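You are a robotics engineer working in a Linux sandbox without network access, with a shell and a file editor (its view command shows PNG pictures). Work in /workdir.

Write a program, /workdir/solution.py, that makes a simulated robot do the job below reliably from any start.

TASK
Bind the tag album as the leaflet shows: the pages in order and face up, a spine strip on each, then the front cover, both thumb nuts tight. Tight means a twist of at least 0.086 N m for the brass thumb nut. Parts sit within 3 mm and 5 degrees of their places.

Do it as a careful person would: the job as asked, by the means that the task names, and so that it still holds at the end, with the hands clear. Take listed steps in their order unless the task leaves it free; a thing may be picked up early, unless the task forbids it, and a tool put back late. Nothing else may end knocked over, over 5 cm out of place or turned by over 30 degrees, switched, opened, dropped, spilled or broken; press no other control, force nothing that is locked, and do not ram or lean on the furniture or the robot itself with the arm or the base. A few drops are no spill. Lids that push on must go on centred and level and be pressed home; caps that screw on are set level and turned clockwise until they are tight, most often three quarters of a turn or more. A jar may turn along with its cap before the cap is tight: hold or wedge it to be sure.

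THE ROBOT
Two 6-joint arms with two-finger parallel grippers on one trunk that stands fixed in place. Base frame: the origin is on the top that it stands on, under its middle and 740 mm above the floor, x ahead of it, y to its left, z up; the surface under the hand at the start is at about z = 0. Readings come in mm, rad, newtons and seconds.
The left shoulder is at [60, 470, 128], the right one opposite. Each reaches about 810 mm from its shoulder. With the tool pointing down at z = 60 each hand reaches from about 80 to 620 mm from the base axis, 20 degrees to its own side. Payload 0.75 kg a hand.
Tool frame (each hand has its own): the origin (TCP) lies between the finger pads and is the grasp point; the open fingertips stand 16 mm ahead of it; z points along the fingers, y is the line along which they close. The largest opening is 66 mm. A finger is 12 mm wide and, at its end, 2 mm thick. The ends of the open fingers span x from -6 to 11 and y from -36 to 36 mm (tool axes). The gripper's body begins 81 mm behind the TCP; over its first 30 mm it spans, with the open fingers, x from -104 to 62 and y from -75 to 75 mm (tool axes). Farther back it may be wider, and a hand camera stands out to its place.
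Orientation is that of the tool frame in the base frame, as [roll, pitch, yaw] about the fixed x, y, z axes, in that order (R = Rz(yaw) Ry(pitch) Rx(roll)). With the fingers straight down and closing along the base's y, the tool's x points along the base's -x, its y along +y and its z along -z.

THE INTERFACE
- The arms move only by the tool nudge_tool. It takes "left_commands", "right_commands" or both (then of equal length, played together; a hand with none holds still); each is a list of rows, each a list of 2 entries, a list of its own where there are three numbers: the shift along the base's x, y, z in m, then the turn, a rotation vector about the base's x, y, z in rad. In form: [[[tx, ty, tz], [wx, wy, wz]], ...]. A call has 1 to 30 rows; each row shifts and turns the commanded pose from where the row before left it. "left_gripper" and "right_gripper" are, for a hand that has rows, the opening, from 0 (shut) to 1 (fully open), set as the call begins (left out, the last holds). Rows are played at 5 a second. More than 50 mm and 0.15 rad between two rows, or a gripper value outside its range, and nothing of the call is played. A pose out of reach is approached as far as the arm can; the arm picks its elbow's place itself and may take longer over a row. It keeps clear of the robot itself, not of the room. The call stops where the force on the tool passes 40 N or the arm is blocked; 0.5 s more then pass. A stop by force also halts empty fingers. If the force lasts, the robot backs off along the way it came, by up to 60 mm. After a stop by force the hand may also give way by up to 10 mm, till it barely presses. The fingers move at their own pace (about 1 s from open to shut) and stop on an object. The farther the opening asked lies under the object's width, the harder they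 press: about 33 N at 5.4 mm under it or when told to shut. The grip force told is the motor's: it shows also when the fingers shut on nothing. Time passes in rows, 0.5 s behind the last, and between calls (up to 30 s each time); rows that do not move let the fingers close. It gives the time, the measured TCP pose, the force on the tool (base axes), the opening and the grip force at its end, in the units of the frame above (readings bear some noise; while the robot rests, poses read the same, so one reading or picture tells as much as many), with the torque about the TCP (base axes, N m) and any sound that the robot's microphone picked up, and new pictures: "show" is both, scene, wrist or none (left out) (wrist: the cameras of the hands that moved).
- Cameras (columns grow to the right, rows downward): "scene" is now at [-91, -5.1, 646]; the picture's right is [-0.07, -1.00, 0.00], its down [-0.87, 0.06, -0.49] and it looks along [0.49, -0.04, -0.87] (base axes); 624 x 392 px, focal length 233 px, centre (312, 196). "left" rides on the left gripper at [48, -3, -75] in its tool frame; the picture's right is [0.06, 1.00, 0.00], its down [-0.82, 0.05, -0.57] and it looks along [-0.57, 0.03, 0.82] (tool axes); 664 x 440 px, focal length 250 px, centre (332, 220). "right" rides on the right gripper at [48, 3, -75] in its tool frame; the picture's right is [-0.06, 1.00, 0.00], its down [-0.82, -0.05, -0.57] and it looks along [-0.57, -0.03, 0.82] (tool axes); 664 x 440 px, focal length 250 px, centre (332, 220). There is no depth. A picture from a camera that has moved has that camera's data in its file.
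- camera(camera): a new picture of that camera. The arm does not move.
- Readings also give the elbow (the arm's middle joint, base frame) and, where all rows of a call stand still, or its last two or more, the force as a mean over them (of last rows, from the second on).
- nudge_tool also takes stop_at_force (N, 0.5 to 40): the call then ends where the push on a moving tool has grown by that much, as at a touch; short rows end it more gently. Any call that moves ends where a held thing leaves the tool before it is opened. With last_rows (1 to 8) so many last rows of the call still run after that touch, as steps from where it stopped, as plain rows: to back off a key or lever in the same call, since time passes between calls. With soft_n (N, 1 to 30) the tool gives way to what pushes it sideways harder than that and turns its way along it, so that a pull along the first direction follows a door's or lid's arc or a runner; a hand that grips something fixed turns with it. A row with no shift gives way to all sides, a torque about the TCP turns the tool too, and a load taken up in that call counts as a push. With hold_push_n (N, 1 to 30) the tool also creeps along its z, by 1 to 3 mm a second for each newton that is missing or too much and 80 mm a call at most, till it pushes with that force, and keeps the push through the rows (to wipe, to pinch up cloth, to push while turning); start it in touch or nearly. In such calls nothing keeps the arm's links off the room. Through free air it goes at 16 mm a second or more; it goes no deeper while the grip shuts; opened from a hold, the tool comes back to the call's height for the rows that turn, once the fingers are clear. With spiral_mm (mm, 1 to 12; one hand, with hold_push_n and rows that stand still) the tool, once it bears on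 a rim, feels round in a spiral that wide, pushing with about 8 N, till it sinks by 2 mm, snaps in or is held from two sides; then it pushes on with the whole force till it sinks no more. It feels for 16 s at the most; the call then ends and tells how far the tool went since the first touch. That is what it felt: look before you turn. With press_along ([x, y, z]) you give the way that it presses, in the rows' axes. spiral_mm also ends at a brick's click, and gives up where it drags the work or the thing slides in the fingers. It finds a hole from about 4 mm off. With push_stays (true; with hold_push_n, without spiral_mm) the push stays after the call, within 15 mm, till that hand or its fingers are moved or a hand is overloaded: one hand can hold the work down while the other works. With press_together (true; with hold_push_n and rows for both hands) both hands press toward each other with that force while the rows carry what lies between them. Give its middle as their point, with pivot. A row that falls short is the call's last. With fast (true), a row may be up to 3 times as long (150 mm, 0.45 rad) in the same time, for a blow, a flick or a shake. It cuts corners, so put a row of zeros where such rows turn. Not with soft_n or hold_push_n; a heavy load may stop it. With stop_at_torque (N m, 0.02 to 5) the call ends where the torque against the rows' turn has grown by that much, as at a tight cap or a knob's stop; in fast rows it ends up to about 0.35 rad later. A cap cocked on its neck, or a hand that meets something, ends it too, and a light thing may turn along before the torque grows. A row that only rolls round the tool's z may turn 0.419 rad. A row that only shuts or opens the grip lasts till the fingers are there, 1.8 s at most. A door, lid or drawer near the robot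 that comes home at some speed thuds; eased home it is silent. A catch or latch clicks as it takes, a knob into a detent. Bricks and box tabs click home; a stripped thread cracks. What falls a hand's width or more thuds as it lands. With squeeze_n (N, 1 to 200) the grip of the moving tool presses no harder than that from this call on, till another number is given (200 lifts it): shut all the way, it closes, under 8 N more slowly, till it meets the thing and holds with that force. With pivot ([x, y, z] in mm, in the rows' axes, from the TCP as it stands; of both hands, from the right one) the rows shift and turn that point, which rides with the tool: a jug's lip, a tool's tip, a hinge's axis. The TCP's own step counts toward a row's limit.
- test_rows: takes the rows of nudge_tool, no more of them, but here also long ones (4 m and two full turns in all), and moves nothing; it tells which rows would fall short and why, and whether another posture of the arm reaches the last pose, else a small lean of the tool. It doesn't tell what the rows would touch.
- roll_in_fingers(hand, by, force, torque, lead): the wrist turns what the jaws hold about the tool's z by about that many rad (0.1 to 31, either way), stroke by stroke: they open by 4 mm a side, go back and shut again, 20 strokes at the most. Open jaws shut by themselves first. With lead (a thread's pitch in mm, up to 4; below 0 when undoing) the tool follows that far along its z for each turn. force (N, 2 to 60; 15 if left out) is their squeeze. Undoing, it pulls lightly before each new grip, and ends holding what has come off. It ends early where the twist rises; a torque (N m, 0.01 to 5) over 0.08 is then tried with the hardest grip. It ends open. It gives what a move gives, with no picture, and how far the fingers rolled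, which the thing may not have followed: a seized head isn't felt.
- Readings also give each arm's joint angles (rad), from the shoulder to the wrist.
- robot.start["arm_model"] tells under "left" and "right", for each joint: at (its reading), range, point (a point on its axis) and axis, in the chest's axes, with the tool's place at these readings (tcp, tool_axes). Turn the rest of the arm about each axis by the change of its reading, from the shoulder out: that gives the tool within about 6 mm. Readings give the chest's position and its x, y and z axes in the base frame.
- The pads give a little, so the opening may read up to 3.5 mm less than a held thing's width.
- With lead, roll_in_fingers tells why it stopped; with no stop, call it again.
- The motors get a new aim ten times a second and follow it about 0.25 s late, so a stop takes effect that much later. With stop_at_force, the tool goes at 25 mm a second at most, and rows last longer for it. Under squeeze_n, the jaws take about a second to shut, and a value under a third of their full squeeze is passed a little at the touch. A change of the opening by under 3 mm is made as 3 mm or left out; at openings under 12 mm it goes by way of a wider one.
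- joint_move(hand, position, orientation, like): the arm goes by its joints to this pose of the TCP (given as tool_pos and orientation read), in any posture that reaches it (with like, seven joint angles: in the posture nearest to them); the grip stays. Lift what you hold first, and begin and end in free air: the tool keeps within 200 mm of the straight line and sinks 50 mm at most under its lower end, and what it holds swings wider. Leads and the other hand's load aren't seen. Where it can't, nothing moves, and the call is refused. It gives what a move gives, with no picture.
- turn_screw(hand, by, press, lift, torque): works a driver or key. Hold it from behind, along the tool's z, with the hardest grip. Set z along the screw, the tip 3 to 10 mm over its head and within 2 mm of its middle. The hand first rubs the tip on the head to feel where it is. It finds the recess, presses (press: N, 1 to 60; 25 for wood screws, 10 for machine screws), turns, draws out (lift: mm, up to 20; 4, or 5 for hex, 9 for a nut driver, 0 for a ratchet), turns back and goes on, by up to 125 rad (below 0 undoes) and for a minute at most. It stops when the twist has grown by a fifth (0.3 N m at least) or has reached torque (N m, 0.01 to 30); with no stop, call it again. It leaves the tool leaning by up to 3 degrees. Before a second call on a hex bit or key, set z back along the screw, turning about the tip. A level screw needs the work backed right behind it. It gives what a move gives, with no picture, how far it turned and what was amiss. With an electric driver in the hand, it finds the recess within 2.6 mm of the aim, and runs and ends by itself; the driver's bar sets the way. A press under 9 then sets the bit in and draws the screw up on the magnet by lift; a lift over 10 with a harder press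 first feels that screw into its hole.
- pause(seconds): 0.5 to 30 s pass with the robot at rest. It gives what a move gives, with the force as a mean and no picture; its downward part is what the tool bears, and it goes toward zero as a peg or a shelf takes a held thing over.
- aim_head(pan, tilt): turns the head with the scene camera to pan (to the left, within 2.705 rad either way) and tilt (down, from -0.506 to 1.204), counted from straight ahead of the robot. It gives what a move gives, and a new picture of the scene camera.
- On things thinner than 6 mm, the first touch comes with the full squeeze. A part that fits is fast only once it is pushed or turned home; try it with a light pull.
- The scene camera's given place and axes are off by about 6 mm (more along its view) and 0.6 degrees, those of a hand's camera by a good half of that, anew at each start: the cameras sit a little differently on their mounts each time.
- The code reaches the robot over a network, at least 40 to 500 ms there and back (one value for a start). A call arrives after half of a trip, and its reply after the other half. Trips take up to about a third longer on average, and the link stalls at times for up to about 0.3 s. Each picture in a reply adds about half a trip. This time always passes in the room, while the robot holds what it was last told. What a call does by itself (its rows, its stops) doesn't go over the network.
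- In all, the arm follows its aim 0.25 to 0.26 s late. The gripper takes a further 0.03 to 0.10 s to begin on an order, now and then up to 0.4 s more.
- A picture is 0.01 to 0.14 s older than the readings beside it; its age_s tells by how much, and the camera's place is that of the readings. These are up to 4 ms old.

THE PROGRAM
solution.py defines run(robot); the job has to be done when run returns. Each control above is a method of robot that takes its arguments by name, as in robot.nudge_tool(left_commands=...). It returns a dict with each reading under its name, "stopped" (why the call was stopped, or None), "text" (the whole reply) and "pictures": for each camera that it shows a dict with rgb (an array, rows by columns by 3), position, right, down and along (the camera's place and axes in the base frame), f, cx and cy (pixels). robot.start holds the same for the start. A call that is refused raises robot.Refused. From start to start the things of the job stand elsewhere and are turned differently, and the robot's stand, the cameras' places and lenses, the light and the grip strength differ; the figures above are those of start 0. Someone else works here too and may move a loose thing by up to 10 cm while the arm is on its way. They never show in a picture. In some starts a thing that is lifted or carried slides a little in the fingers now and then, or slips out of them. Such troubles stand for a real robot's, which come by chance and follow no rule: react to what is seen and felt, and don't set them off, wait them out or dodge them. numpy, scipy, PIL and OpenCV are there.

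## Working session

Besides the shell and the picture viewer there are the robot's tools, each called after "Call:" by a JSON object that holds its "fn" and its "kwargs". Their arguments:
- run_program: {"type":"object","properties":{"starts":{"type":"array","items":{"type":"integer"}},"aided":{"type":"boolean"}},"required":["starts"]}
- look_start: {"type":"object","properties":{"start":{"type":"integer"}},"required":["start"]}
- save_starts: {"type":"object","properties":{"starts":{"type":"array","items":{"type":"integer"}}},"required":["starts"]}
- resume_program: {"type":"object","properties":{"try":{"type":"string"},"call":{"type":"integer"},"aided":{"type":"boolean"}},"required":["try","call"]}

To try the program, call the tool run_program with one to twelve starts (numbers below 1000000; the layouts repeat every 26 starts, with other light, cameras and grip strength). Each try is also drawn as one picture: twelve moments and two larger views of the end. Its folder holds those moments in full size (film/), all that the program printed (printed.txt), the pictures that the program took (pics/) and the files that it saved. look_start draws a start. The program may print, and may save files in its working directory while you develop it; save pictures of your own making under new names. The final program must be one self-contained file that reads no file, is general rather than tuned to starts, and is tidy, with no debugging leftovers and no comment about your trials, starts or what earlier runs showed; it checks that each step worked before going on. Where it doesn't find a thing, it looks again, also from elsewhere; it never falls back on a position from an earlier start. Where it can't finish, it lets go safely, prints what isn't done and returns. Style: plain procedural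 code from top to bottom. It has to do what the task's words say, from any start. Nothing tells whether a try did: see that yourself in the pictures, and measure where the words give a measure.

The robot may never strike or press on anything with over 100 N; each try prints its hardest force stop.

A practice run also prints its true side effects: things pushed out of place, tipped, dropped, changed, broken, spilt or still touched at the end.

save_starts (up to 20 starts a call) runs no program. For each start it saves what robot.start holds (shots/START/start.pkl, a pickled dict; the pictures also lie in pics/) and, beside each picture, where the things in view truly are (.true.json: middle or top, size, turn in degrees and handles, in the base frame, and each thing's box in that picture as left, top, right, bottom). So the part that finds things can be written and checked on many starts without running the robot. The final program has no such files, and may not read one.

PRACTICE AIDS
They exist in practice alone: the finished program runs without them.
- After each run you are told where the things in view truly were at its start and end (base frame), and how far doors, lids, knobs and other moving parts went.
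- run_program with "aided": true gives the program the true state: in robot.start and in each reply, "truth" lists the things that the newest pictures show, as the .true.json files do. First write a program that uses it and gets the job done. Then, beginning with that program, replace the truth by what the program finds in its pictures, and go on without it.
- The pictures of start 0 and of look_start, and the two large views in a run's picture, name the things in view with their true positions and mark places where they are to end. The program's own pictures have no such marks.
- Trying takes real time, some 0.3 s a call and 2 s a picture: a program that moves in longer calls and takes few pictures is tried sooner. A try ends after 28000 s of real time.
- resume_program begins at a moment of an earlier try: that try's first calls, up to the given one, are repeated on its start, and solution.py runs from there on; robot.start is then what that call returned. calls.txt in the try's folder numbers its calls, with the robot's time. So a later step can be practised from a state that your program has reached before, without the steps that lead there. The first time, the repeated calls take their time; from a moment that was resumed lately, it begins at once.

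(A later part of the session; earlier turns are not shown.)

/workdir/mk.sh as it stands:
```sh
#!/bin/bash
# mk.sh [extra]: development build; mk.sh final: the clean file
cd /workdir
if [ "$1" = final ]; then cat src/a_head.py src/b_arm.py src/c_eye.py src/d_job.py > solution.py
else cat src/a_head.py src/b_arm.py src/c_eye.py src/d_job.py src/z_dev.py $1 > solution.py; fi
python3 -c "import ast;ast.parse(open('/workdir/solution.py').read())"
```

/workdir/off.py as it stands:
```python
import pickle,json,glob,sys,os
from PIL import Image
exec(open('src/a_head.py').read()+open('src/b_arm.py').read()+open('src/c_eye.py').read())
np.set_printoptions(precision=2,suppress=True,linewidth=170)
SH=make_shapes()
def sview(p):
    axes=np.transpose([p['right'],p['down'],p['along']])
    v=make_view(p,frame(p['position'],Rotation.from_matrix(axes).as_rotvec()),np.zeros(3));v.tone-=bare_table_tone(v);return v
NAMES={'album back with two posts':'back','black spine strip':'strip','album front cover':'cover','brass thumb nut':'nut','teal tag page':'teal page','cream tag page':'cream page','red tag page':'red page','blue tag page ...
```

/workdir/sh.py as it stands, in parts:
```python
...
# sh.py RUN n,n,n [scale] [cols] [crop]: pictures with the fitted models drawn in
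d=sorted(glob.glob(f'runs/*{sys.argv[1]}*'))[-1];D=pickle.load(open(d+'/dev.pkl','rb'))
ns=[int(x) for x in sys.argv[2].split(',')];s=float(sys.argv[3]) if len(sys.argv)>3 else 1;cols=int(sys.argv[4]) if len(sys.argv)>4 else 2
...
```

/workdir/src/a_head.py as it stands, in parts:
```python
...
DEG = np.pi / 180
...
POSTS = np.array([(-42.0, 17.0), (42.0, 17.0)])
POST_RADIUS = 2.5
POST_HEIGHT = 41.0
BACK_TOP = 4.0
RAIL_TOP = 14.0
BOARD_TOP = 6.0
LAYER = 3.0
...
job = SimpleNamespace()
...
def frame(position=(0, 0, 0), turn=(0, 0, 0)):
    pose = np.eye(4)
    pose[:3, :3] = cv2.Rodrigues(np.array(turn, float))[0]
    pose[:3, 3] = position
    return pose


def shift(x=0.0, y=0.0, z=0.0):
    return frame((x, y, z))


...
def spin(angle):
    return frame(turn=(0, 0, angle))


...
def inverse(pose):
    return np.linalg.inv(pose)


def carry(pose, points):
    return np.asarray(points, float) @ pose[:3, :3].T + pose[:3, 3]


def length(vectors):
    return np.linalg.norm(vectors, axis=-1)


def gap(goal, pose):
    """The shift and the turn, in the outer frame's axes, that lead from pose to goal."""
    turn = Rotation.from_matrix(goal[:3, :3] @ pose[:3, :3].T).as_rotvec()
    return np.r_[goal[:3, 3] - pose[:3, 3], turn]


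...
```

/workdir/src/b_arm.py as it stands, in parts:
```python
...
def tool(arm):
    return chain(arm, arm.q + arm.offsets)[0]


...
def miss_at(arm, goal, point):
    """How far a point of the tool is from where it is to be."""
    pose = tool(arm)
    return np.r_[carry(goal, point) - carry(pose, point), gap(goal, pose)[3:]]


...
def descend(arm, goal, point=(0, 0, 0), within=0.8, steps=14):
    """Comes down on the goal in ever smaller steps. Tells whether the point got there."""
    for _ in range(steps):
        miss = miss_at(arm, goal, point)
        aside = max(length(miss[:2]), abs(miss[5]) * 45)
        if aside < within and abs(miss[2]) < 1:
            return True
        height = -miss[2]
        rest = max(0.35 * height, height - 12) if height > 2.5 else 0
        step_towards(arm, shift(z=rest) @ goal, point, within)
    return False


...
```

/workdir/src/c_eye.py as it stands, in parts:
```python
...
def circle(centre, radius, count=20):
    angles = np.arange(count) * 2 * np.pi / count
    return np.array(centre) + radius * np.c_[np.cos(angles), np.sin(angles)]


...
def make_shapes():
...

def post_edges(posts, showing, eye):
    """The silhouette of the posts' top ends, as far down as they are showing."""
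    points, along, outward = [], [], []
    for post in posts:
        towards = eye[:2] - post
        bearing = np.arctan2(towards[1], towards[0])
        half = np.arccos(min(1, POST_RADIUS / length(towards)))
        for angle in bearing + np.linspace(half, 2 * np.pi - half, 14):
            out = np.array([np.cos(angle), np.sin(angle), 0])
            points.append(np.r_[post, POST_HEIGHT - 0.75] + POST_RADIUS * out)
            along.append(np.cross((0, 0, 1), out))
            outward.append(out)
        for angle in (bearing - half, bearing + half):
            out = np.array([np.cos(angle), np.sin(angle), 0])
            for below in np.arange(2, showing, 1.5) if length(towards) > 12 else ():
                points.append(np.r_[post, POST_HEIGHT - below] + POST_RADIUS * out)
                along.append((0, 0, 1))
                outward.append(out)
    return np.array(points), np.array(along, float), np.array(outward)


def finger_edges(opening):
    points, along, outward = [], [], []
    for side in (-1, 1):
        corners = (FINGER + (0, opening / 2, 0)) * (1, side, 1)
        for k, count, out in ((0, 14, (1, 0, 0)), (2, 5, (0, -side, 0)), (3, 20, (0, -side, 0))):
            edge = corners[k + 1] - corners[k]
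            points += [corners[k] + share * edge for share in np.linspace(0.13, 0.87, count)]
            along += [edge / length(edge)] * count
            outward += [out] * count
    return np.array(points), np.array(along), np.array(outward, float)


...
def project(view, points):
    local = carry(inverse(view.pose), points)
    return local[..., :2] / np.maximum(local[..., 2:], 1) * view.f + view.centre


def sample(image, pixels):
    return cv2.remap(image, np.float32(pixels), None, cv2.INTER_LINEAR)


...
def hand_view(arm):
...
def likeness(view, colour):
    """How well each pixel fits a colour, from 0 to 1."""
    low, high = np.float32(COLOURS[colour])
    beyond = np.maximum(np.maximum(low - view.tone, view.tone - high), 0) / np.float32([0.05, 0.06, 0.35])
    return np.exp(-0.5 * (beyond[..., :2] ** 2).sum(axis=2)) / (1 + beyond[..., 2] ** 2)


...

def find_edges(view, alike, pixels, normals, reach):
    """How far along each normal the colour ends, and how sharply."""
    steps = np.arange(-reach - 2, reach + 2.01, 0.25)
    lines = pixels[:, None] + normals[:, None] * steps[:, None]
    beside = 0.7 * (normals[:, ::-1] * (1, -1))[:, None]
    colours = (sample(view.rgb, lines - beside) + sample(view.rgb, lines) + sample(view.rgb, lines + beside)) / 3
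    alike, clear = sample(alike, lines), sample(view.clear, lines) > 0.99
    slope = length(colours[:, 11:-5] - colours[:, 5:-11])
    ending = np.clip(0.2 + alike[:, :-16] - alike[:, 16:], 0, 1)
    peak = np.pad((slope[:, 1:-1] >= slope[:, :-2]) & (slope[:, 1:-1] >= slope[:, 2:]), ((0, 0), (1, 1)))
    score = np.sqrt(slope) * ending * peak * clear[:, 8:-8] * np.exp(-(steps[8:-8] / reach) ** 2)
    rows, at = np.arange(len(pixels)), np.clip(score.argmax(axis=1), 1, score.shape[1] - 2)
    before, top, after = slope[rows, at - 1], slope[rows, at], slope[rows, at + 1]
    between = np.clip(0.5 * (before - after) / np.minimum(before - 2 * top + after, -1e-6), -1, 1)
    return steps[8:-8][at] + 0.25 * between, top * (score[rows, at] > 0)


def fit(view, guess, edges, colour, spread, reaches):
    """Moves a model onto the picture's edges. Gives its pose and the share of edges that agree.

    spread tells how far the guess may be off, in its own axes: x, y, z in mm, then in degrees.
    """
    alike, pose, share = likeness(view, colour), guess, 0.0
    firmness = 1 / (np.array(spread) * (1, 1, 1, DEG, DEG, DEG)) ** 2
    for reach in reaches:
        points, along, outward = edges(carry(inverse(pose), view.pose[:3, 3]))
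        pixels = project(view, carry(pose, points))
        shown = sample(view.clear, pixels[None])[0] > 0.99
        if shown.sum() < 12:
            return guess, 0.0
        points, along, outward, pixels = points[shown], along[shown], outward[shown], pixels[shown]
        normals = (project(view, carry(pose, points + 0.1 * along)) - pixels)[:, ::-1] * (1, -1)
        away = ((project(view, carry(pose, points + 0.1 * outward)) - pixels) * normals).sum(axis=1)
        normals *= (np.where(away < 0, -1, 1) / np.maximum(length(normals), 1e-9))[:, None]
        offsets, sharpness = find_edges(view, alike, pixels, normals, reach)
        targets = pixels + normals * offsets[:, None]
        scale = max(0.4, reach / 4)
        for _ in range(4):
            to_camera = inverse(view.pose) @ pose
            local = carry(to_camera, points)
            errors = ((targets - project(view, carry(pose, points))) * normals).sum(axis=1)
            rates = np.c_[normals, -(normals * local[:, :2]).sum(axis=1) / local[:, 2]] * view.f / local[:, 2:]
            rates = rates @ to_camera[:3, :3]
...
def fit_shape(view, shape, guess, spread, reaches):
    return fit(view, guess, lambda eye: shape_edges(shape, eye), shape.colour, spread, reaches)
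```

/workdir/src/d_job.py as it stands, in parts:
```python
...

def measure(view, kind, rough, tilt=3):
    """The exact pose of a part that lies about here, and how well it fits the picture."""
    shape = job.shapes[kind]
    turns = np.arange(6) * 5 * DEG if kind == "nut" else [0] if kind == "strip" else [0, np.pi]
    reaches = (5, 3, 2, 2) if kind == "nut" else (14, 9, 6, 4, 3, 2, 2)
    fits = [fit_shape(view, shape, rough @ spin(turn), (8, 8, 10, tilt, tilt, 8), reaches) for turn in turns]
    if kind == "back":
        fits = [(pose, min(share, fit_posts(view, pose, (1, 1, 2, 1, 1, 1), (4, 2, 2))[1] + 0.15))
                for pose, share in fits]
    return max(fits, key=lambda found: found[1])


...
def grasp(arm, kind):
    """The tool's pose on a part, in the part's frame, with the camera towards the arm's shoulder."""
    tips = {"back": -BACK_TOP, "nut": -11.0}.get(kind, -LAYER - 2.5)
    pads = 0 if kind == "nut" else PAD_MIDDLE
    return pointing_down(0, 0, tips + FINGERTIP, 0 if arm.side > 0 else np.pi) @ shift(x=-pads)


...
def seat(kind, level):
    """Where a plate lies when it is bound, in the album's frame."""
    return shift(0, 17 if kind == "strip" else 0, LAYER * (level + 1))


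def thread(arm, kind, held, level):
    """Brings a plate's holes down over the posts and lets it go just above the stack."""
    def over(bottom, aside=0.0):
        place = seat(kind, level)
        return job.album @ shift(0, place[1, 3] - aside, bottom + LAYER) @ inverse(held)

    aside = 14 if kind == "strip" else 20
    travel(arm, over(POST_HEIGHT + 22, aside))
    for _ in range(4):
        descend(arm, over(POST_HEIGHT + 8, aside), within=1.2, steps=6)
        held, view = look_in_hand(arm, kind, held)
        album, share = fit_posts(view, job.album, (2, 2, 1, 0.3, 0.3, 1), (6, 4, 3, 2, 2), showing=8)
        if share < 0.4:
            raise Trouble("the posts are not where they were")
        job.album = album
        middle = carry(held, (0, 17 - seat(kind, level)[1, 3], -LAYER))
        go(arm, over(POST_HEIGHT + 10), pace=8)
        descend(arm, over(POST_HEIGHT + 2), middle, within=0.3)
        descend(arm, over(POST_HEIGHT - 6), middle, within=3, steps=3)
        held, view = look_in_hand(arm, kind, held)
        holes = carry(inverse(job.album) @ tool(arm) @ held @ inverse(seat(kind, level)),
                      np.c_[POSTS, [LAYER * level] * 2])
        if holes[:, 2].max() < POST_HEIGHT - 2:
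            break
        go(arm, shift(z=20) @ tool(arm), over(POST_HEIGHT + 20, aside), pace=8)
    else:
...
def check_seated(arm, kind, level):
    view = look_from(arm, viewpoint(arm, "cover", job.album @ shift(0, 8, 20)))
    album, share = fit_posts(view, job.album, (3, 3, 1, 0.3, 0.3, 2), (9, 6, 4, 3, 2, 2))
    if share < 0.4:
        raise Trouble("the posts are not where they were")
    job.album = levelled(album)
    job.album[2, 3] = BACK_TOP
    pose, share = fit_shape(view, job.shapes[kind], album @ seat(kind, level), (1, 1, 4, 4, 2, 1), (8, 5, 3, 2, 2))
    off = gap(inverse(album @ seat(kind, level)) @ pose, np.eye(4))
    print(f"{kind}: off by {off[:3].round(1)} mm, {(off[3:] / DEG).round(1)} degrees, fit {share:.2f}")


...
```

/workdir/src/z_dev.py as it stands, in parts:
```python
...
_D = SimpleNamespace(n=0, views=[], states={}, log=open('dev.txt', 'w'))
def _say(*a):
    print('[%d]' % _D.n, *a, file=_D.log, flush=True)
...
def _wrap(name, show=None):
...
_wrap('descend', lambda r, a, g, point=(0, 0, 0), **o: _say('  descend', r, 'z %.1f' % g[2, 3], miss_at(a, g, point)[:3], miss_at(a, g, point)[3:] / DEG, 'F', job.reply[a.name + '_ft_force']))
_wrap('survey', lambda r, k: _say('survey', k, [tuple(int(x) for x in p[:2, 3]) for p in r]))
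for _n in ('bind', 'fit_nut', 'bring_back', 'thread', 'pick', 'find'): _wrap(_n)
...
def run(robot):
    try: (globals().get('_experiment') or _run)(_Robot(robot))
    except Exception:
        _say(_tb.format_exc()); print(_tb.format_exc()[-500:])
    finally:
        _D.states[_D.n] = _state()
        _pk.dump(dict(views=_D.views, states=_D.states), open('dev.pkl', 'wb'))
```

View /workdir/pics/m.png

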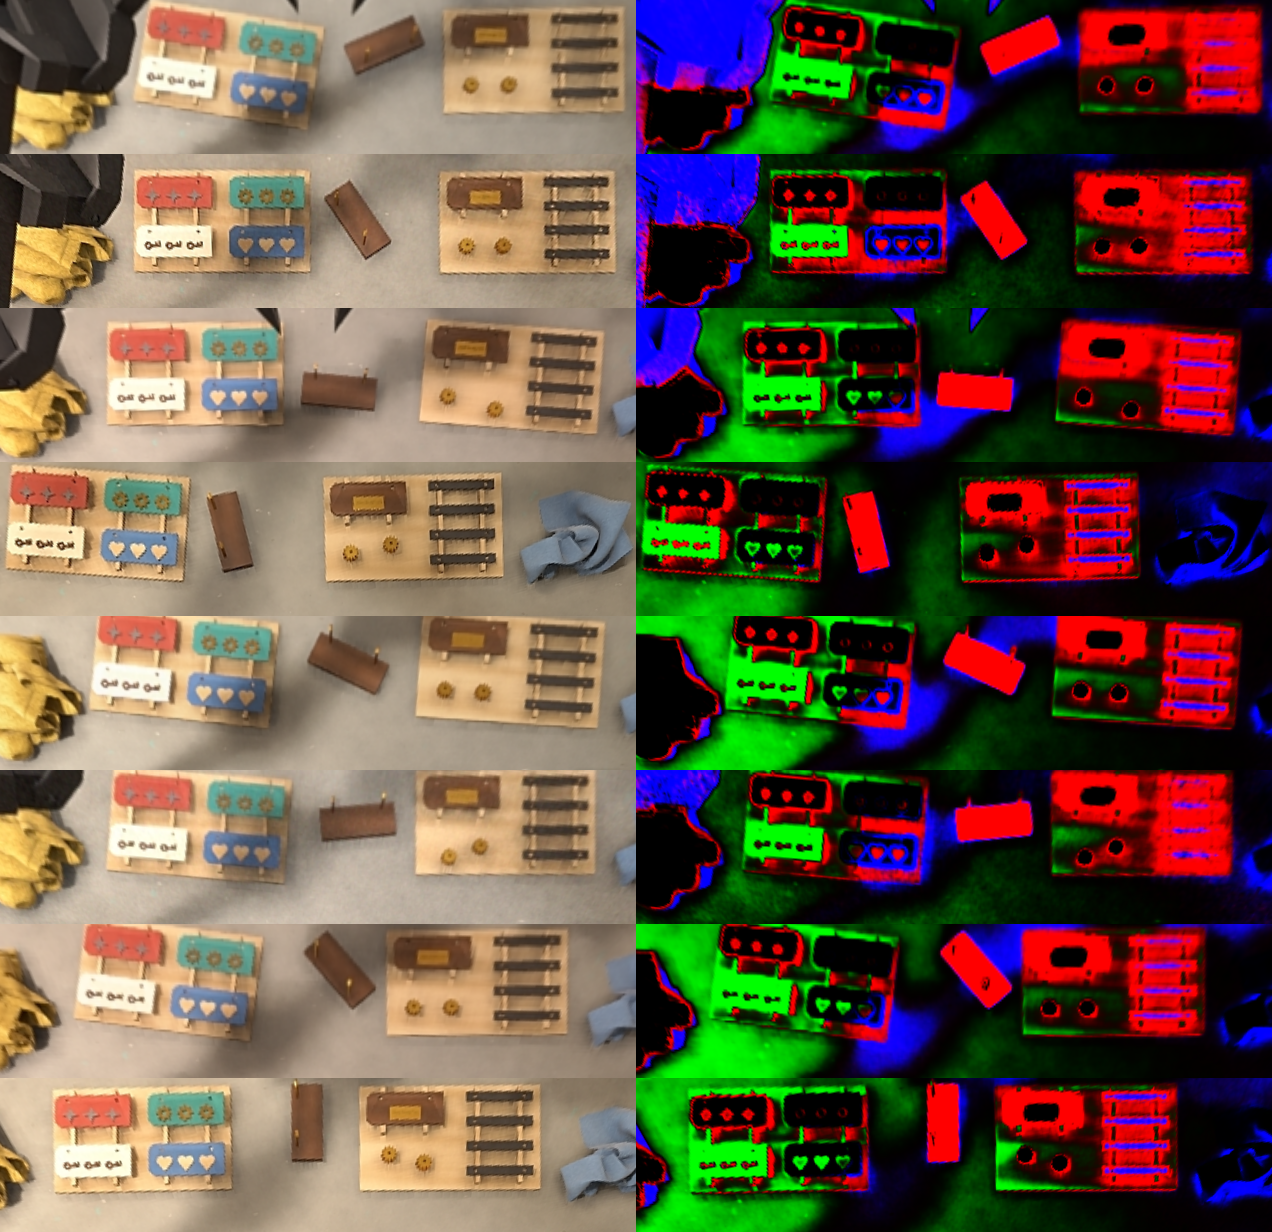

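```bash
cd /workdir && ls runs/012_start3/pics/*.png | xargs -n1 basename | tr '\n' ' '; python3 -c "
import pickle;D=pickle.load(open('runs/012_start3/dev.pkl','rb'));print([(v['n'],v['name'][0]) for v in D['views']])"; head -14 runs/012_start3/calls.txt | cut -c1-120
```

```text
000_left.png 000_right.png 000_scene.png 001_scene.png 010_left.png 015_right.png 018_scene.png 022_right.png 024_right.png 027_right.png 029_right.png 032_right.png 042_right.png 067_right.png 069_right.png 072_right.png 074_right.png 076_right.png 084_left.png 086_left.png 088_left.png 091_left.png 093_left.png 097_scene.png 099_left.png 101_left.png 111_left.png 116_left.png 137_left.png 149_left.png 153_scene.png 155_right.png 157_right.png 166_right.png 171_right.png 183_right.png 195_right.png 199_scene.png 201_left.png 203_left.png 212_left.png 217_left.png [(7, 'l'), (10, 'r'), (12, 's'), (15, 'r'), (17, 'r'), (19, 'r'), (21, 'r'), (23, 'r'), (31, 'r'), (51, 'r'), (53, 'r'), (55, 'r'), (57, 'r'), (59, 'r'), (64, 'l'), (66, 'l'), (68, 'l'), (70, 'l'), (72, 'l'), (75, 's'), (77, 'l'), (79, 'l'), (87, 'l'), (92, 'l'), (111, 'l'), (122, 'l'), (125, 's'), (127, 'r'), (129, 'r'), (137, 'r'), (142, 'r'), (153, 'r'), (164, 'r'), (167, 's'), (169, 'l'), (171, 'l'), (179, 'l'), (184, 'l')]
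1 1.3 s aim_head
2 7.9 s nudge_tool
3 12.5 s nudge_tool
4 19.1 s nudge_tool
5 21.1 s nudge_tool
6 27.4 s nudge_tool
7 28.2 s nudge_tool
8 34.5 s nudge_tool
9 40.7 s nudge_tool
10 41.4 s nudge_tool
11 47.7 s nudge_tool
12 47.7 s camera
13 54.5 s nudge_tool
14 55.5 s nudge_tool
```

```bash
cd /workdir && cat > ld.py <<'EOF'
import pickle,glob,os
def load(key):
    d=sorted(glob.glob(f'runs/*{key}*'))[-1];D=pickle.load(open(d+'/dev.pkl','rb'))
    F=sorted(glob.glob(d+'/pics/*.png'),key=lambda f:int(os.path.basename(f).split('_')[0]))
    for name in('left','right','scene'):
        V=[v for v in D['views'] if v['name']==name];G=[f for f in F if f.endswith(name+'.png')]
        for v,f in zip(V[::-1],G[::-1]): v['file']=f
    return D
EOF
python3 - <<'EOF'
s=open('sh.py').read()
s=s.replace("""d=sorted(glob.glob(f'runs/*{sys.argv[1]}*'))[-1];D=pickle.load(open(d+'/dev.pkl','rb'))""","from ld import load\nD=load(sys.argv[1])").replace("""f"{d}/pics/{v['n']:03d}_{v['name']}.png\"""","v['file']")
open('sh.py','w').write(s)
EOF
python3 sh.py 012_ 23,59,92,111,122,142,164,184 1.3 2 80,0,580,260
```

```text
(no output)
```

View /workdir/pics/m.png

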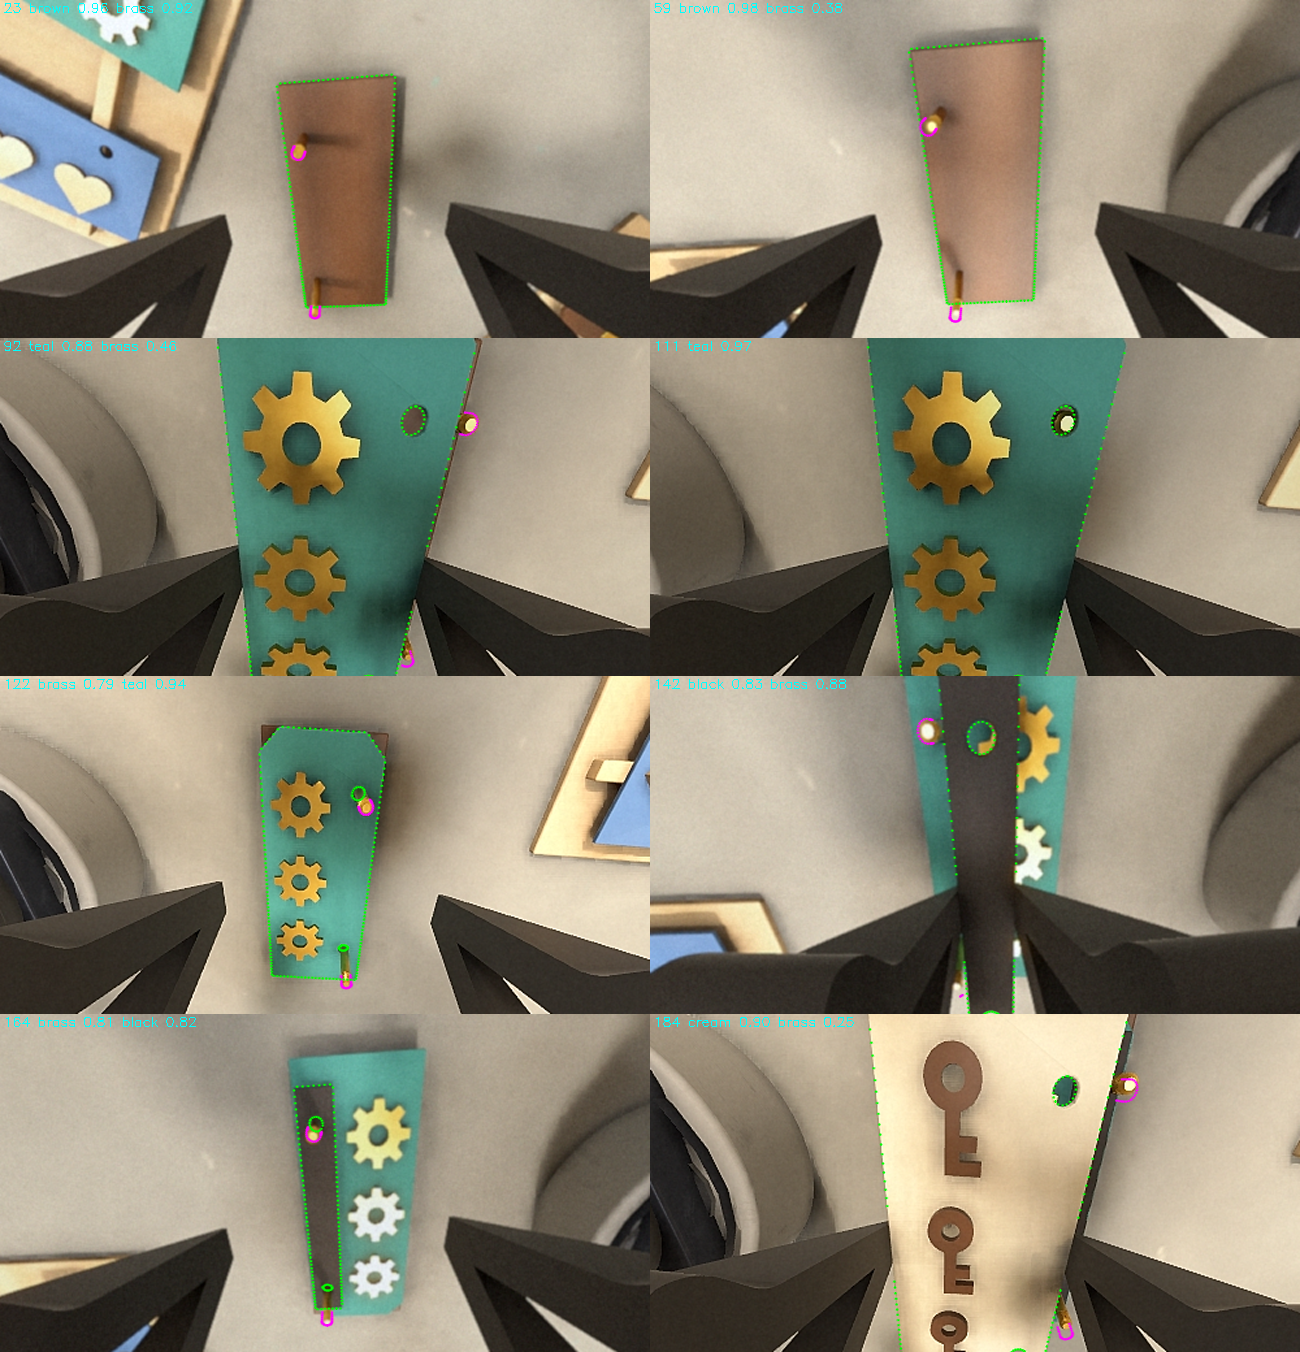

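```bash
cd /workdir && cat >> off.py <<'EOF'
from ld import load
def hview(v,mask=True):
    p=dict(rgb=np.array(Image.open(v['file']).convert('RGB')),f=v['f'],cx=v['centre'][0]+.5,cy=v['centre'][1]+.5)
    arm=SimpleNamespace(name='x',aim=None,table_tone=v['tone'],mount=inverse(v['tool'])@v['pose'],opening=v['opening'])
    global play,tool
    p0,t0=play,tool;play=lambda *a,**o:None;tool=lambda a:v['tool'];job.reply=dict(pictures=dict(x=p))
    try: return hand_view(arm)
    finally: play,tool=p0,t0
def tiles(ims,cols,out='pics/m.png'):
    ims=list(ims)
    while len(ims)%cols: ims.append(ims[0]*0)
    Image.fromarray(np.vstack([np.hstack(ims[i:i+cols]) for i in range(0,len(ims),cols)]).astype(np.uint8)).save(out)
def crop(view,c,r,s,pts=(),txt=''):
    M=np.array([[s,0,r*s-c[0]*s],[0,s,r*s-c[1]*s]]);im=np.clip(cv2.warpAffine(view.rgb,M,(2*r*s,2*r*s),flags=cv2.INTER_CUBIC),0,255).astype(np.uint8)
    for p in pts: cv2.circle(im,tuple(np.round((M@[*p,1])*8).astype(int).tolist()),8,(0,0,255),-1,cv2.LINE_AA,3)
    cv2.putText(im,txt,(2,11),0,.4,(0,255,0));return im
EOF
cat > t3.py <<'EOF'
exec(open('off.py').read())
D=load('012_');V={v['n']:v for v in D['views']}
ims=[]
for n in (23,51,59,64,72,92,111,122,142,153,164,184):
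    v=V[n];w=hview(v)
    F=[f for f in v['fits'] if f['colour']=='brass'];
    P=max(F,key=lambda f:f['share'])['pose'] if F else P
    for post in POSTS: ims.append(crop(w,project(w,carry(P,[*post,37])),14,8,txt=str(n)))
tiles(ims,6)
EOF
python3 t3.py
```

```text
(no output)
```

View /workdir/pics/m.png

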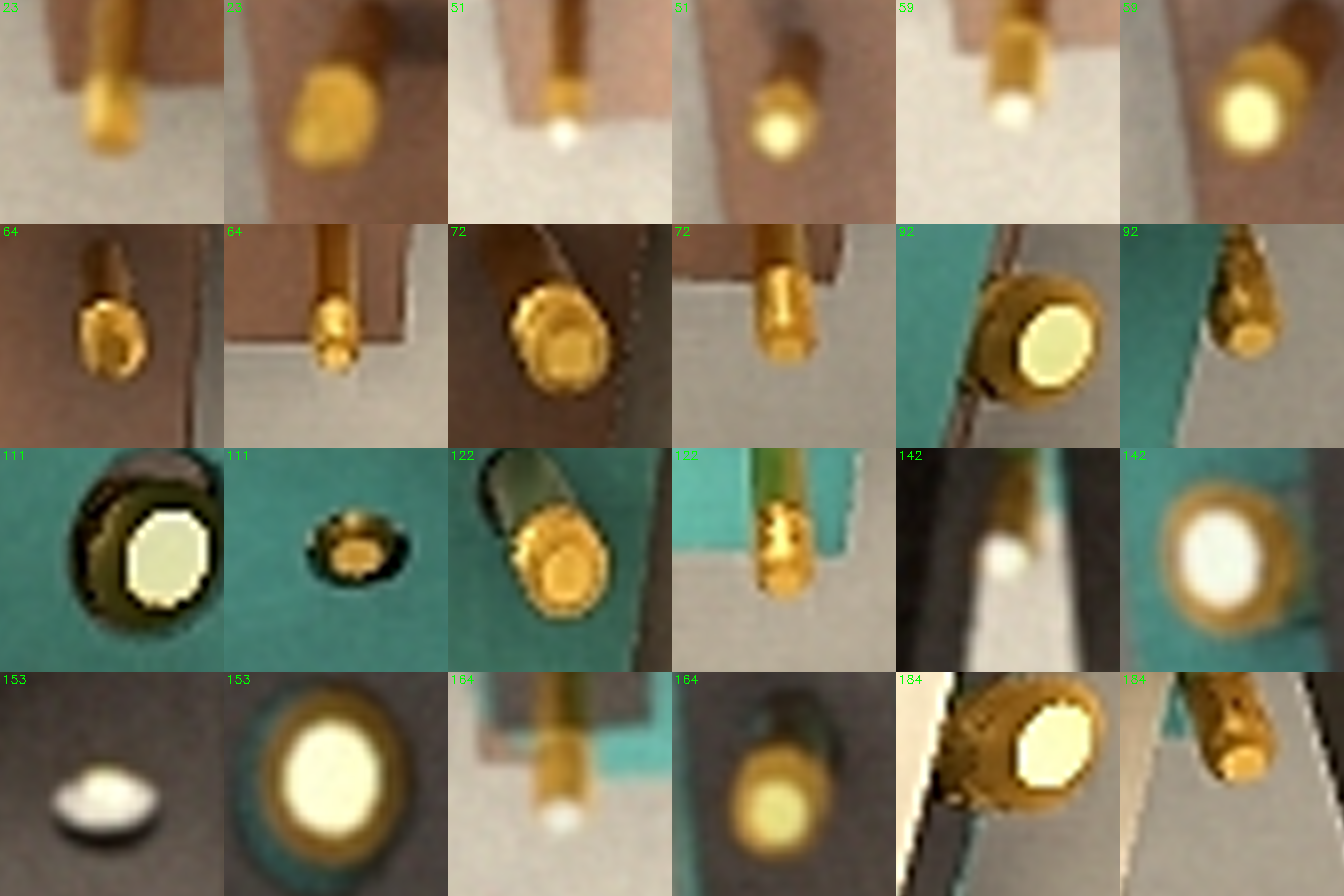

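```bash
cd /workdir && python3 - <<'EOF'
s=open('src/c_eye.py').read()
a=s.index('def post_edges');b=s.index('def finger_edges')
s=s[:a]+'''def post_edges(post, eye):
    """The silhouette of a post's threaded end, followed by the rim of the flat on top of it."""
    towards = eye[:2] - post
    bearing = np.arctan2(towards[1], towards[0])
    half = np.arccos(min(1, POST_RADIUS / length(towards)))
    chamfer = POST_RADIUS - FLAT_RADIUS
    spots = [(angle, POST_RADIUS, chamfer, False) for angle in np.linspace(half, 2 * np.pi - half, 12)]
    spots += [(angle, POST_RADIUS, below, True) for angle in (-half, half) for below in np.linspace(2, 7, 6)]
    spots += [(angle, FLAT_RADIUS, 0, False) for angle in np.arange(12) * 30 * DEG]
    angle, radius, below, upright = np.array(spots, float).T
    outward = np.c_[np.cos(bearing + angle), np.sin(bearing + angle), np.zeros(len(spots))]
    points = np.r_[post, POST_HEIGHT] + radius[:, None] * outward - np.outer(below, (0, 0, 1))
    return points, np.where(upright[:, None] > 0, (0, 0, 1), np.cross((0, 0, 1), outward)), outward


'''+s[b:]
s=s.replace('''def find_edges(''','''def edge_pixels(view, pose, points, along, outward):
    """Where a model's edge points fall in the picture, and the directions out of the model there."""
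    pixels = project(view, carry(pose, points))
    normals = (project(view, carry(pose, points + 0.1 * along)) - pixels)[:, ::-1] * (1, -1)
    away = ((project(view, carry(pose, points + 0.1 * outward)) - pixels) * normals).sum(axis=1)
    return pixels, normals * (np.where(away < 0, -1, 1) / np.maximum(length(normals), 1e-9))[:, None]


def find_edges(''')
a=s.index('        pixels = project(view, carry(pose, points))\n        shown');b=s.index('        offsets, sharpness')
s=s[:a]+'''        pixels, normals = edge_pixels(view, pose, points, along, outward)
        shown = sample(view.clear, pixels[None])[0] > 0.99
        if shown.sum() < 12:
            return guess, 0.0
        points, pixels, normals = points[shown], pixels[shown], normals[shown]
'''+s[b:]
s+='''

def post_scores(view, brass, album, post, shifts):
    """How much the picture looks like a post's end at each shift from where it is expected."""
    pixels, normals = edge_pixels(view, album, *post_edges(post, carry(inverse(album), view.pose[:3, 3])))
    tip = np.r_[post, POST_HEIGHT]
    moved = project(view, carry(album, tip + shifts)) - project(view, carry(album, tip))
    spots = pixels + moved.reshape(-1, 1, 2)
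    clear = sample(view.clear, spots)
    slope = length(sample(view.rgb, spots + 0.6 * normals) - sample(view.rgb, spots - 0.6 * normals))
    ending = (sample(brass, spots - 1.1 * normals) - sample(brass, spots + 1.8 * normals)) * clear
    scores = (np.sqrt(slope / 40) * clear).mean(axis=1) * np.clip(0.25 + 1.5 * ending[:, :24].mean(axis=1), 0, 1)
    return scores.reshape(shifts.shape[:-1])


def fit_posts(view, album, reach, twist=1.0, sure=1.5):
    """Moves the album's pose by up to reach so that it fits both post ends. Tells how well each is seen."""
    brass = likeness(view, "brass")
    shifts, lift = np.zeros((2, 3)), np.zeros(1)
    for span, heights in ((reach, np.linspace(-2, 2, 5) * sure), (0.25 + reach / 20, np.linspace(-0.6, 0.6, 7) * sure)):
        steps = np.linspace(-span, span, 41)
        grid = np.stack(np.meshgrid(heights, steps, steps, indexing="ij"), axis=-1)[..., [1, 2, 0]]
        first, second = (post_scores(view, brass, album, post, grid + at) for post, at in zip(POSTS, shifts))
        turn = (shifts[1, 1] + steps - shifts[0, 1] - steps[:, None]) / np.ptp(POSTS[:, 0]) / DEG
        doubt = ((grid[..., :1] + shifts[0, 0]) / reach) ** 2 + ((grid[..., 2:] + shifts[0, 2]) / sure) ** 2
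        total = first[..., None] + second[..., None, :] - 0.03 * (doubt + (turn / twist) ** 2)
        z, x, one, two = np.unravel_index(total.argmax(), total.shape)
        shifts = shifts + grid[z, x, [one, two]]
    middle = np.r_[POSTS.mean(axis=0), 0]
    moved = frame(middle + shifts.mean(axis=0), (0, 0, turn[one, two] * DEG)) @ frame(-middle)
    return album @ moved, np.array([first[z, x, one], second[z, x, two]])
'''
s=s.replace("shifts, lift = np.zeros((2, 3)), np.zeros(1)","shifts = np.zeros((2, 3))")
open('src/c_eye.py','w').write(s)
s=open('src/a_head.py').read()
s=s.replace("POST_RADIUS = 2.5\nPOST_HEIGHT = 41.0\nBACK_TOP = 4.0","POST_RADIUS = 2.5\nFLAT_RADIUS = 1.6\nPOST_HEIGHT = 37.0\nBACK_TOP = 8.0")
open('src/a_head.py','w').write(s)
EOF
cat > t3.py <<'EOF'
exec(open('off.py').read())
D=load('012_');V={v['n']:v for v in D['views']}
B={};W={}
for th in (4,6,7,8,9,10):
    BACK_TOP=th;SH=make_shapes();out=[]
    for n in (15,17,19,21,23,51,53,55,57,59,64,66,68,70,72):
        v=V[n];w=W.setdefault(n,hview(v))
        P=max([f for f in v['fits'] if f['colour']=='brown'],key=lambda f:f['share'])['pose']
        P,sh=fit_shape(w,SH['back'],P,(8,8,10,3,3,8),(4,3,2,2));out.append(sh)
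        if th==8:B[n]=P
    print(th,np.array(out),np.mean(out))
for n,P in B.items():
    R=[fit_posts(W[n],P@spin(a),3,sure=2) for a in (0,np.pi)];k=int(R[1][1].sum()>R[0][1].sum())
    d=gap(inverse(P@spin(k*np.pi))@R[k][0],np.eye(4));print(n,d[:3],d[5]/DEG,R[k][1],R[1-k][1])
EOF
python3 t3.py
```

```text
4 [0.98 0.8  0.99 0.99 0.96 1.   0.97 0.91 0.99 0.99 0.99 0.99 0.98 1.   0.96] 0.9675176177119204
6 [0.98 0.82 0.99 0.99 0.97 1.   0.97 0.92 0.99 0.99 0.99 0.99 0.98 1.   0.97] 0.9704663252939264
7 [0.98 0.82 0.99 1.   0.98 1.   0.97 0.92 0.99 0.99 0.99 0.99 0.98 1.   0.96] 0.9704017312534287
8 [0.98 0.82 0.99 1.   0.99 1.   0.97 0.95 1.   0.99 0.99 0.99 0.98 1.   0.96] 0.9731020034223437
9 [0.98 0.81 0.99 1.   0.98 1.   0.97 0.93 1.   0.99 0.99 0.99 0.98 1.   0.96] 0.9707722374147252
10 [0.98 0.83 0.98 1.   0.98 1.   0.97 0.95 1.   0.99 0.99 0.99 0.97 1.   0.96] 0.9721745408752597
15 [-0.97  0.82 -1.2 ] -0.2660161191678834 [0.91 0.93] [0.11 0.2 ]
17 [ 1.12 -1.95 -0.4 ] -1.8075454251150966 [0.96 1.01] [0.1  0.11]
19 [ 0.26  0.19 -1.2 ] -0.1705231533127473 [0.99 1.12] [0.12 0.1 ]
21 [-1.72  0.07 -0.4 ] 0.06138833519258813 [0.98 1.3 ] [0.1 0.2]
23 [-0.66 -0.44 -0.4 ] -0.2796579714329062 [0.97 0.91] [0.14 0.12]
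51 [ 2.8  -1.48 -1.6 ] -0.5729577951308233 [0.87 0.91] [0.11 0.15]
53 [ 0.76 -1.5  -2.4 ] -1.2686922606468225 [1.07 0.91] [0.08 0.14]
55 [ 1.32 -0.51 -4.8 ] -0.2591951930353726 [1.02 0.87] [0.1  0.08]
57 [ 3.39 -1.62 -4.  ] 0.034104630662549006 [0.78 0.85] [0.09 0.14]
59 [-0.46  0.06 -5.2 ] -0.30012074983043124 [1.03 0.97] [0.12 0.09]
64 [-0.19  0.03 -0.8 ] 0.06820926132509876 [1.41 1.28] [0.29 0.17]
66 [ 0.   -0.13 -0.4 ] 0.18416500557776466 [1.39 1.3 ] [0.15 0.11]
68 [ 0.29 -0.09 -0.8 ] 0.08185111359011772 [1.44 1.1 ] [0.15 0.07]
70 [-1.64 -0.3  -0.4 ] -0.027283704530039234 [1.45 1.7 ] [0.21 0.09]
72 [-0.02 -0.12 -0.4 ] 0.047746482927568695 [1.49 1.11] [0.08 0.13]
```

```bash
cd /workdir && cat > t3.py <<'EOF'
exec(open('off.py').read())
D=load('012_');V={v['n']:v for v in D['views']}
ims=[]
for n in (23,51,55,59,64,72,92,122,142,164,184,57):
    v=V[n];w=hview(v)
    F=[f for f in v['fits'] if f['colour']=='brass'];
    P=max(F,key=lambda f:f['share'])['pose']@shift(0,0,3)
    if n in(92,142,184): 
        f=v['fits'][0]
        k={92:'teal page',142:'strip',184:'cream page'}[n];sh=SH[k]
        o=cv2.convexHull(np.int32(np.round(project(w,carry(f['pose'],np.vstack([sh.points,sh.points-(0,0,3)]))))));cv2.fillConvexPoly(w.clear,o,0)
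    P,q=fit_posts(w,P,4,sure=2)
    for post,s in zip(POSTS,q): ims.append(crop(w,project(w,carry(P,[*post,36])),14,8,project(w,carry(P,post_edges(post,carry(inverse(P),w.pose[:3,3]))[0])),txt='%d %.2f'%(n,s)))
tiles(ims,6)
EOF
python3 t3.py
```

```text
(no output)
```

View /workdir/pics/m.png

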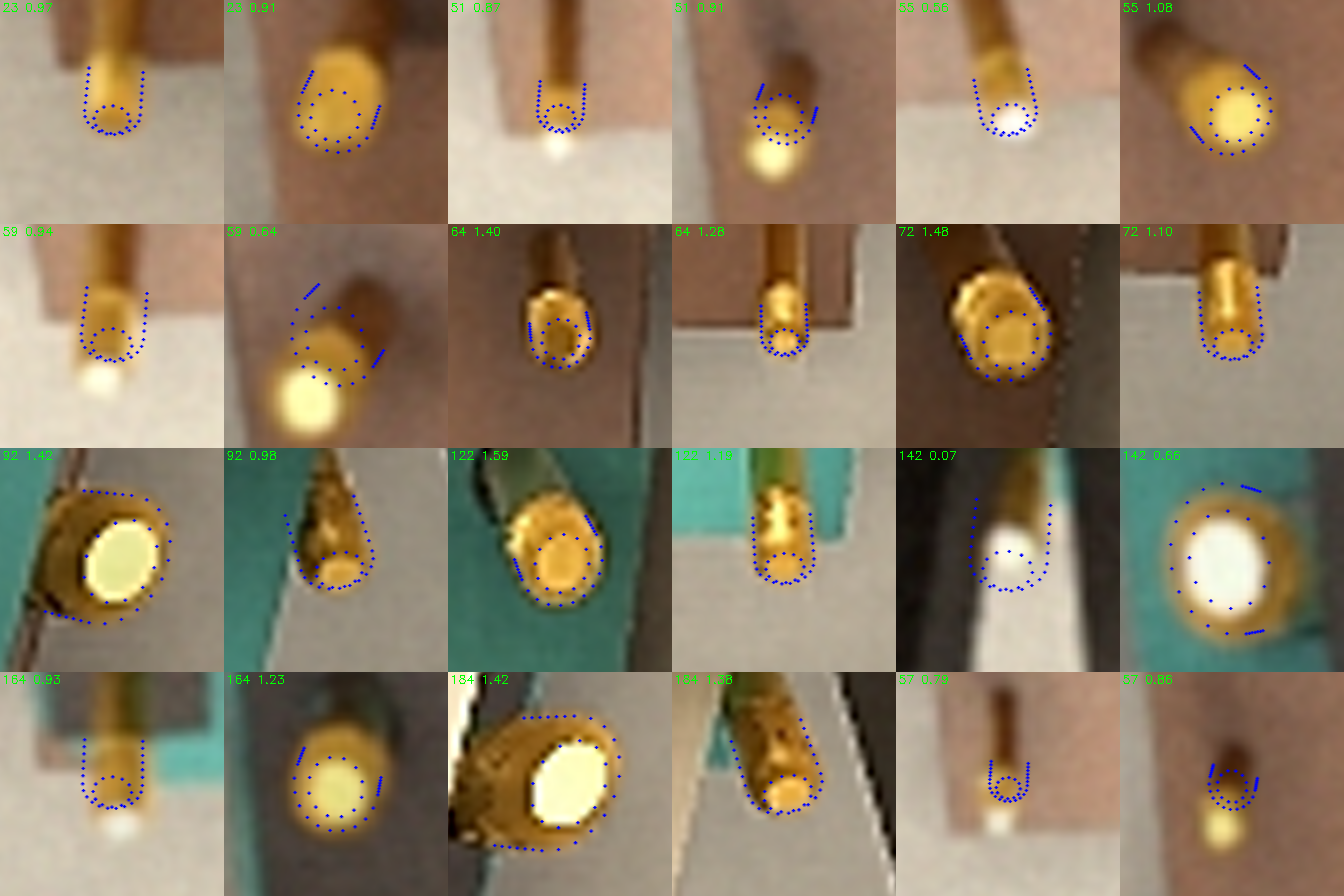

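```bash
cd /workdir && python3 - <<'EOF'
s=open('src/c_eye.py').read()
a=s.index('    ending = (sample(brass');b=s.index('    return scores.reshape')
s=s[:a]+'''    flat = spots[:, 24:]
    around = np.sort(sample(view.rgb, flat + 1.5 * normals[24:])[..., 1], axis=1)[:, -2]
    glare = np.clip((sample(view.rgb, flat.mean(axis=1, keepdims=True))[:, 0, 1] - around) / 18, 0, 1)
    inside = sample(brass, spots - 1.1 * normals)
    inside[:, :12] = np.maximum(inside[:, :12], glare[:, None])
    ending = ((inside - sample(brass, spots + 1.8 * normals)) * clear)[:, :24].mean(axis=1)
    scores = ((np.sqrt(slope / 40) * clear).mean(axis=1) + 0.3 * glare) * np.clip(0.2 + 1.5 * ending, 0, 1)
'''+s[b:]
open('src/c_eye.py','w').write(s)
EOF
sed -i 's/P,q=fit_posts(w,P,4,sure=2)/P,q=fit_posts(w,P,6,sure=2)/' t3.py; python3 t3.py
```

```text
(no output)
```

View /workdir/pics/m.png

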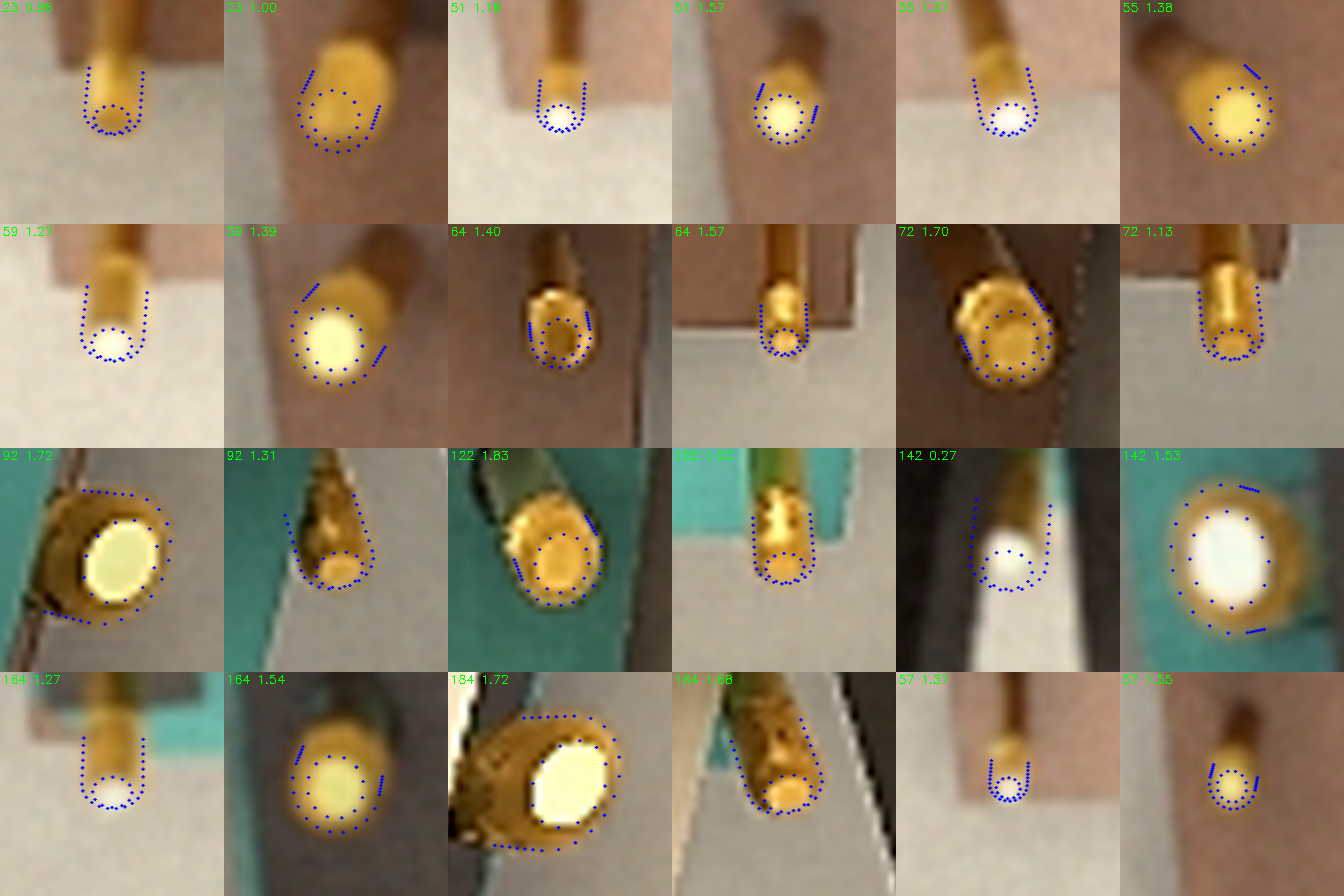

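```bash
cd /workdir && python3 - <<'EOF'
s=open('src/a_head.py').read()
s=s.replace("FLAT_RADIUS = 1.6\nPOST_HEIGHT = 37.0\nBACK_TOP = 8.0","FLAT_RADIUS = 1.55\nPOST_HEIGHT = 36.0\nBACK_TOP = 9.0")
open('src/a_head.py','w').write(s)
s=open('src/d_job.py').read()
a=s.index('def fit_posts');b=s.index('def measure')
s=s[:a]+s[b:]
s=s.replace('''        fits = [(pose, min(share, fit_posts(view, pose, (1, 1, 2, 1, 1, 1), (4, 2, 2))[1] + 0.15))
                for pose, share in fits]''','''        fits = [(pose, min(share, fit_posts(view, pose, 4)[1].mean())) for pose, share in fits]''')
s=s.replace('"back": -BACK_TOP,','"back": -6.0,')
s=s.replace('''    def over(bottom, aside=0.0):
        place = seat(kind, level)
        return job.album @ shift(0, place[1, 3] - aside, bottom + LAYER) @ inverse(held)

    aside = 14 if kind == "strip" else 20
''','''    def over(bottom, aside=(0, 0)):
        return job.album @ shift(*aside, bottom - LAYER * level) @ seat(kind, level) @ inverse(held)

    aside = (-18 * arm.side, -17) if kind == "strip" else (-10 * arm.side, -21)
''')
s=s.replace('''        album, share = fit_posts(view, job.album, (2, 2, 1, 0.3, 0.3, 1), (6, 4, 3, 2, 2), showing=8)
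        if share < 0.4:''','''        album, seen = fit_posts(view, job.album, 5)
        if seen.min() < 0.5:''')
s=s.replace('''    album, share = fit_posts(view, job.album, (3, 3, 1, 0.3, 0.3, 2), (9, 6, 4, 3, 2, 2))
    if share < 0.4:''','''    album, seen = fit_posts(view, job.album, 6, twist=2)
    if seen.min() < 0.5:''')
s=s.replace("descend(arm, over(POST_HEIGHT + 2), middle, within=0.3)","descend(arm, over(POST_HEIGHT + 2.5), middle, within=0.3)")
open('src/d_job.py','w').write(s)
s=open('src/b_arm.py').read()
s=s.replace("if aside < within and abs(miss[2]) < 1:","if aside < within and -1 < miss[2] < 1.9:")
open('src/b_arm.py','w').write(s)
s=open('src/z_dev.py').read()
s=s.replace("_wrap('survey'","""def _show_posts(r, view, album, *a, **o):
    px = np.vstack([project(view, carry(r[0], post_edges(p, carry(inverse(r[0]), view.pose[:3, 3]))[0])) for p in POSTS])
    view.fits.append(dict(pose=r[0], share=r[1].mean(), guess=album, colour='posts', px=px, shown=np.ones(len(px), bool)))
    d = gap(inverse(album) @ r[0], np.eye(4))
    if r[1].max() > .4: _say('  posts', r[1], d[:3], '%.2f' % (d[5] / DEG))
_wrap('fit_posts', _show_posts)
_D.steps = []
_wrap('step_towards', lambda r, a, g, point, within: _D.steps.append(dict(n=_D.n, arm=a.name, within=within, z=tool(a)[2, 3], miss=miss_at(a, g, point), aim=a.aim, q=a.q, sag=a.sag, lean=a.lean)))
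_wrap('survey'""").replace("dict(views=_D.views,","dict(steps=_D.steps, views=_D.views,").replace("print(_tb.format_exc()[-500:])","print(_tb.format_exc()[-120:])")
open('src/z_dev.py','w').write(s)
s=open('sh.py').read()
s=s.replace("f['colour']=='brass'","f['colour']=='posts'")
open('sh.py','w').write(s)
EOF
./mk.sh
```

```text
(no output)
```

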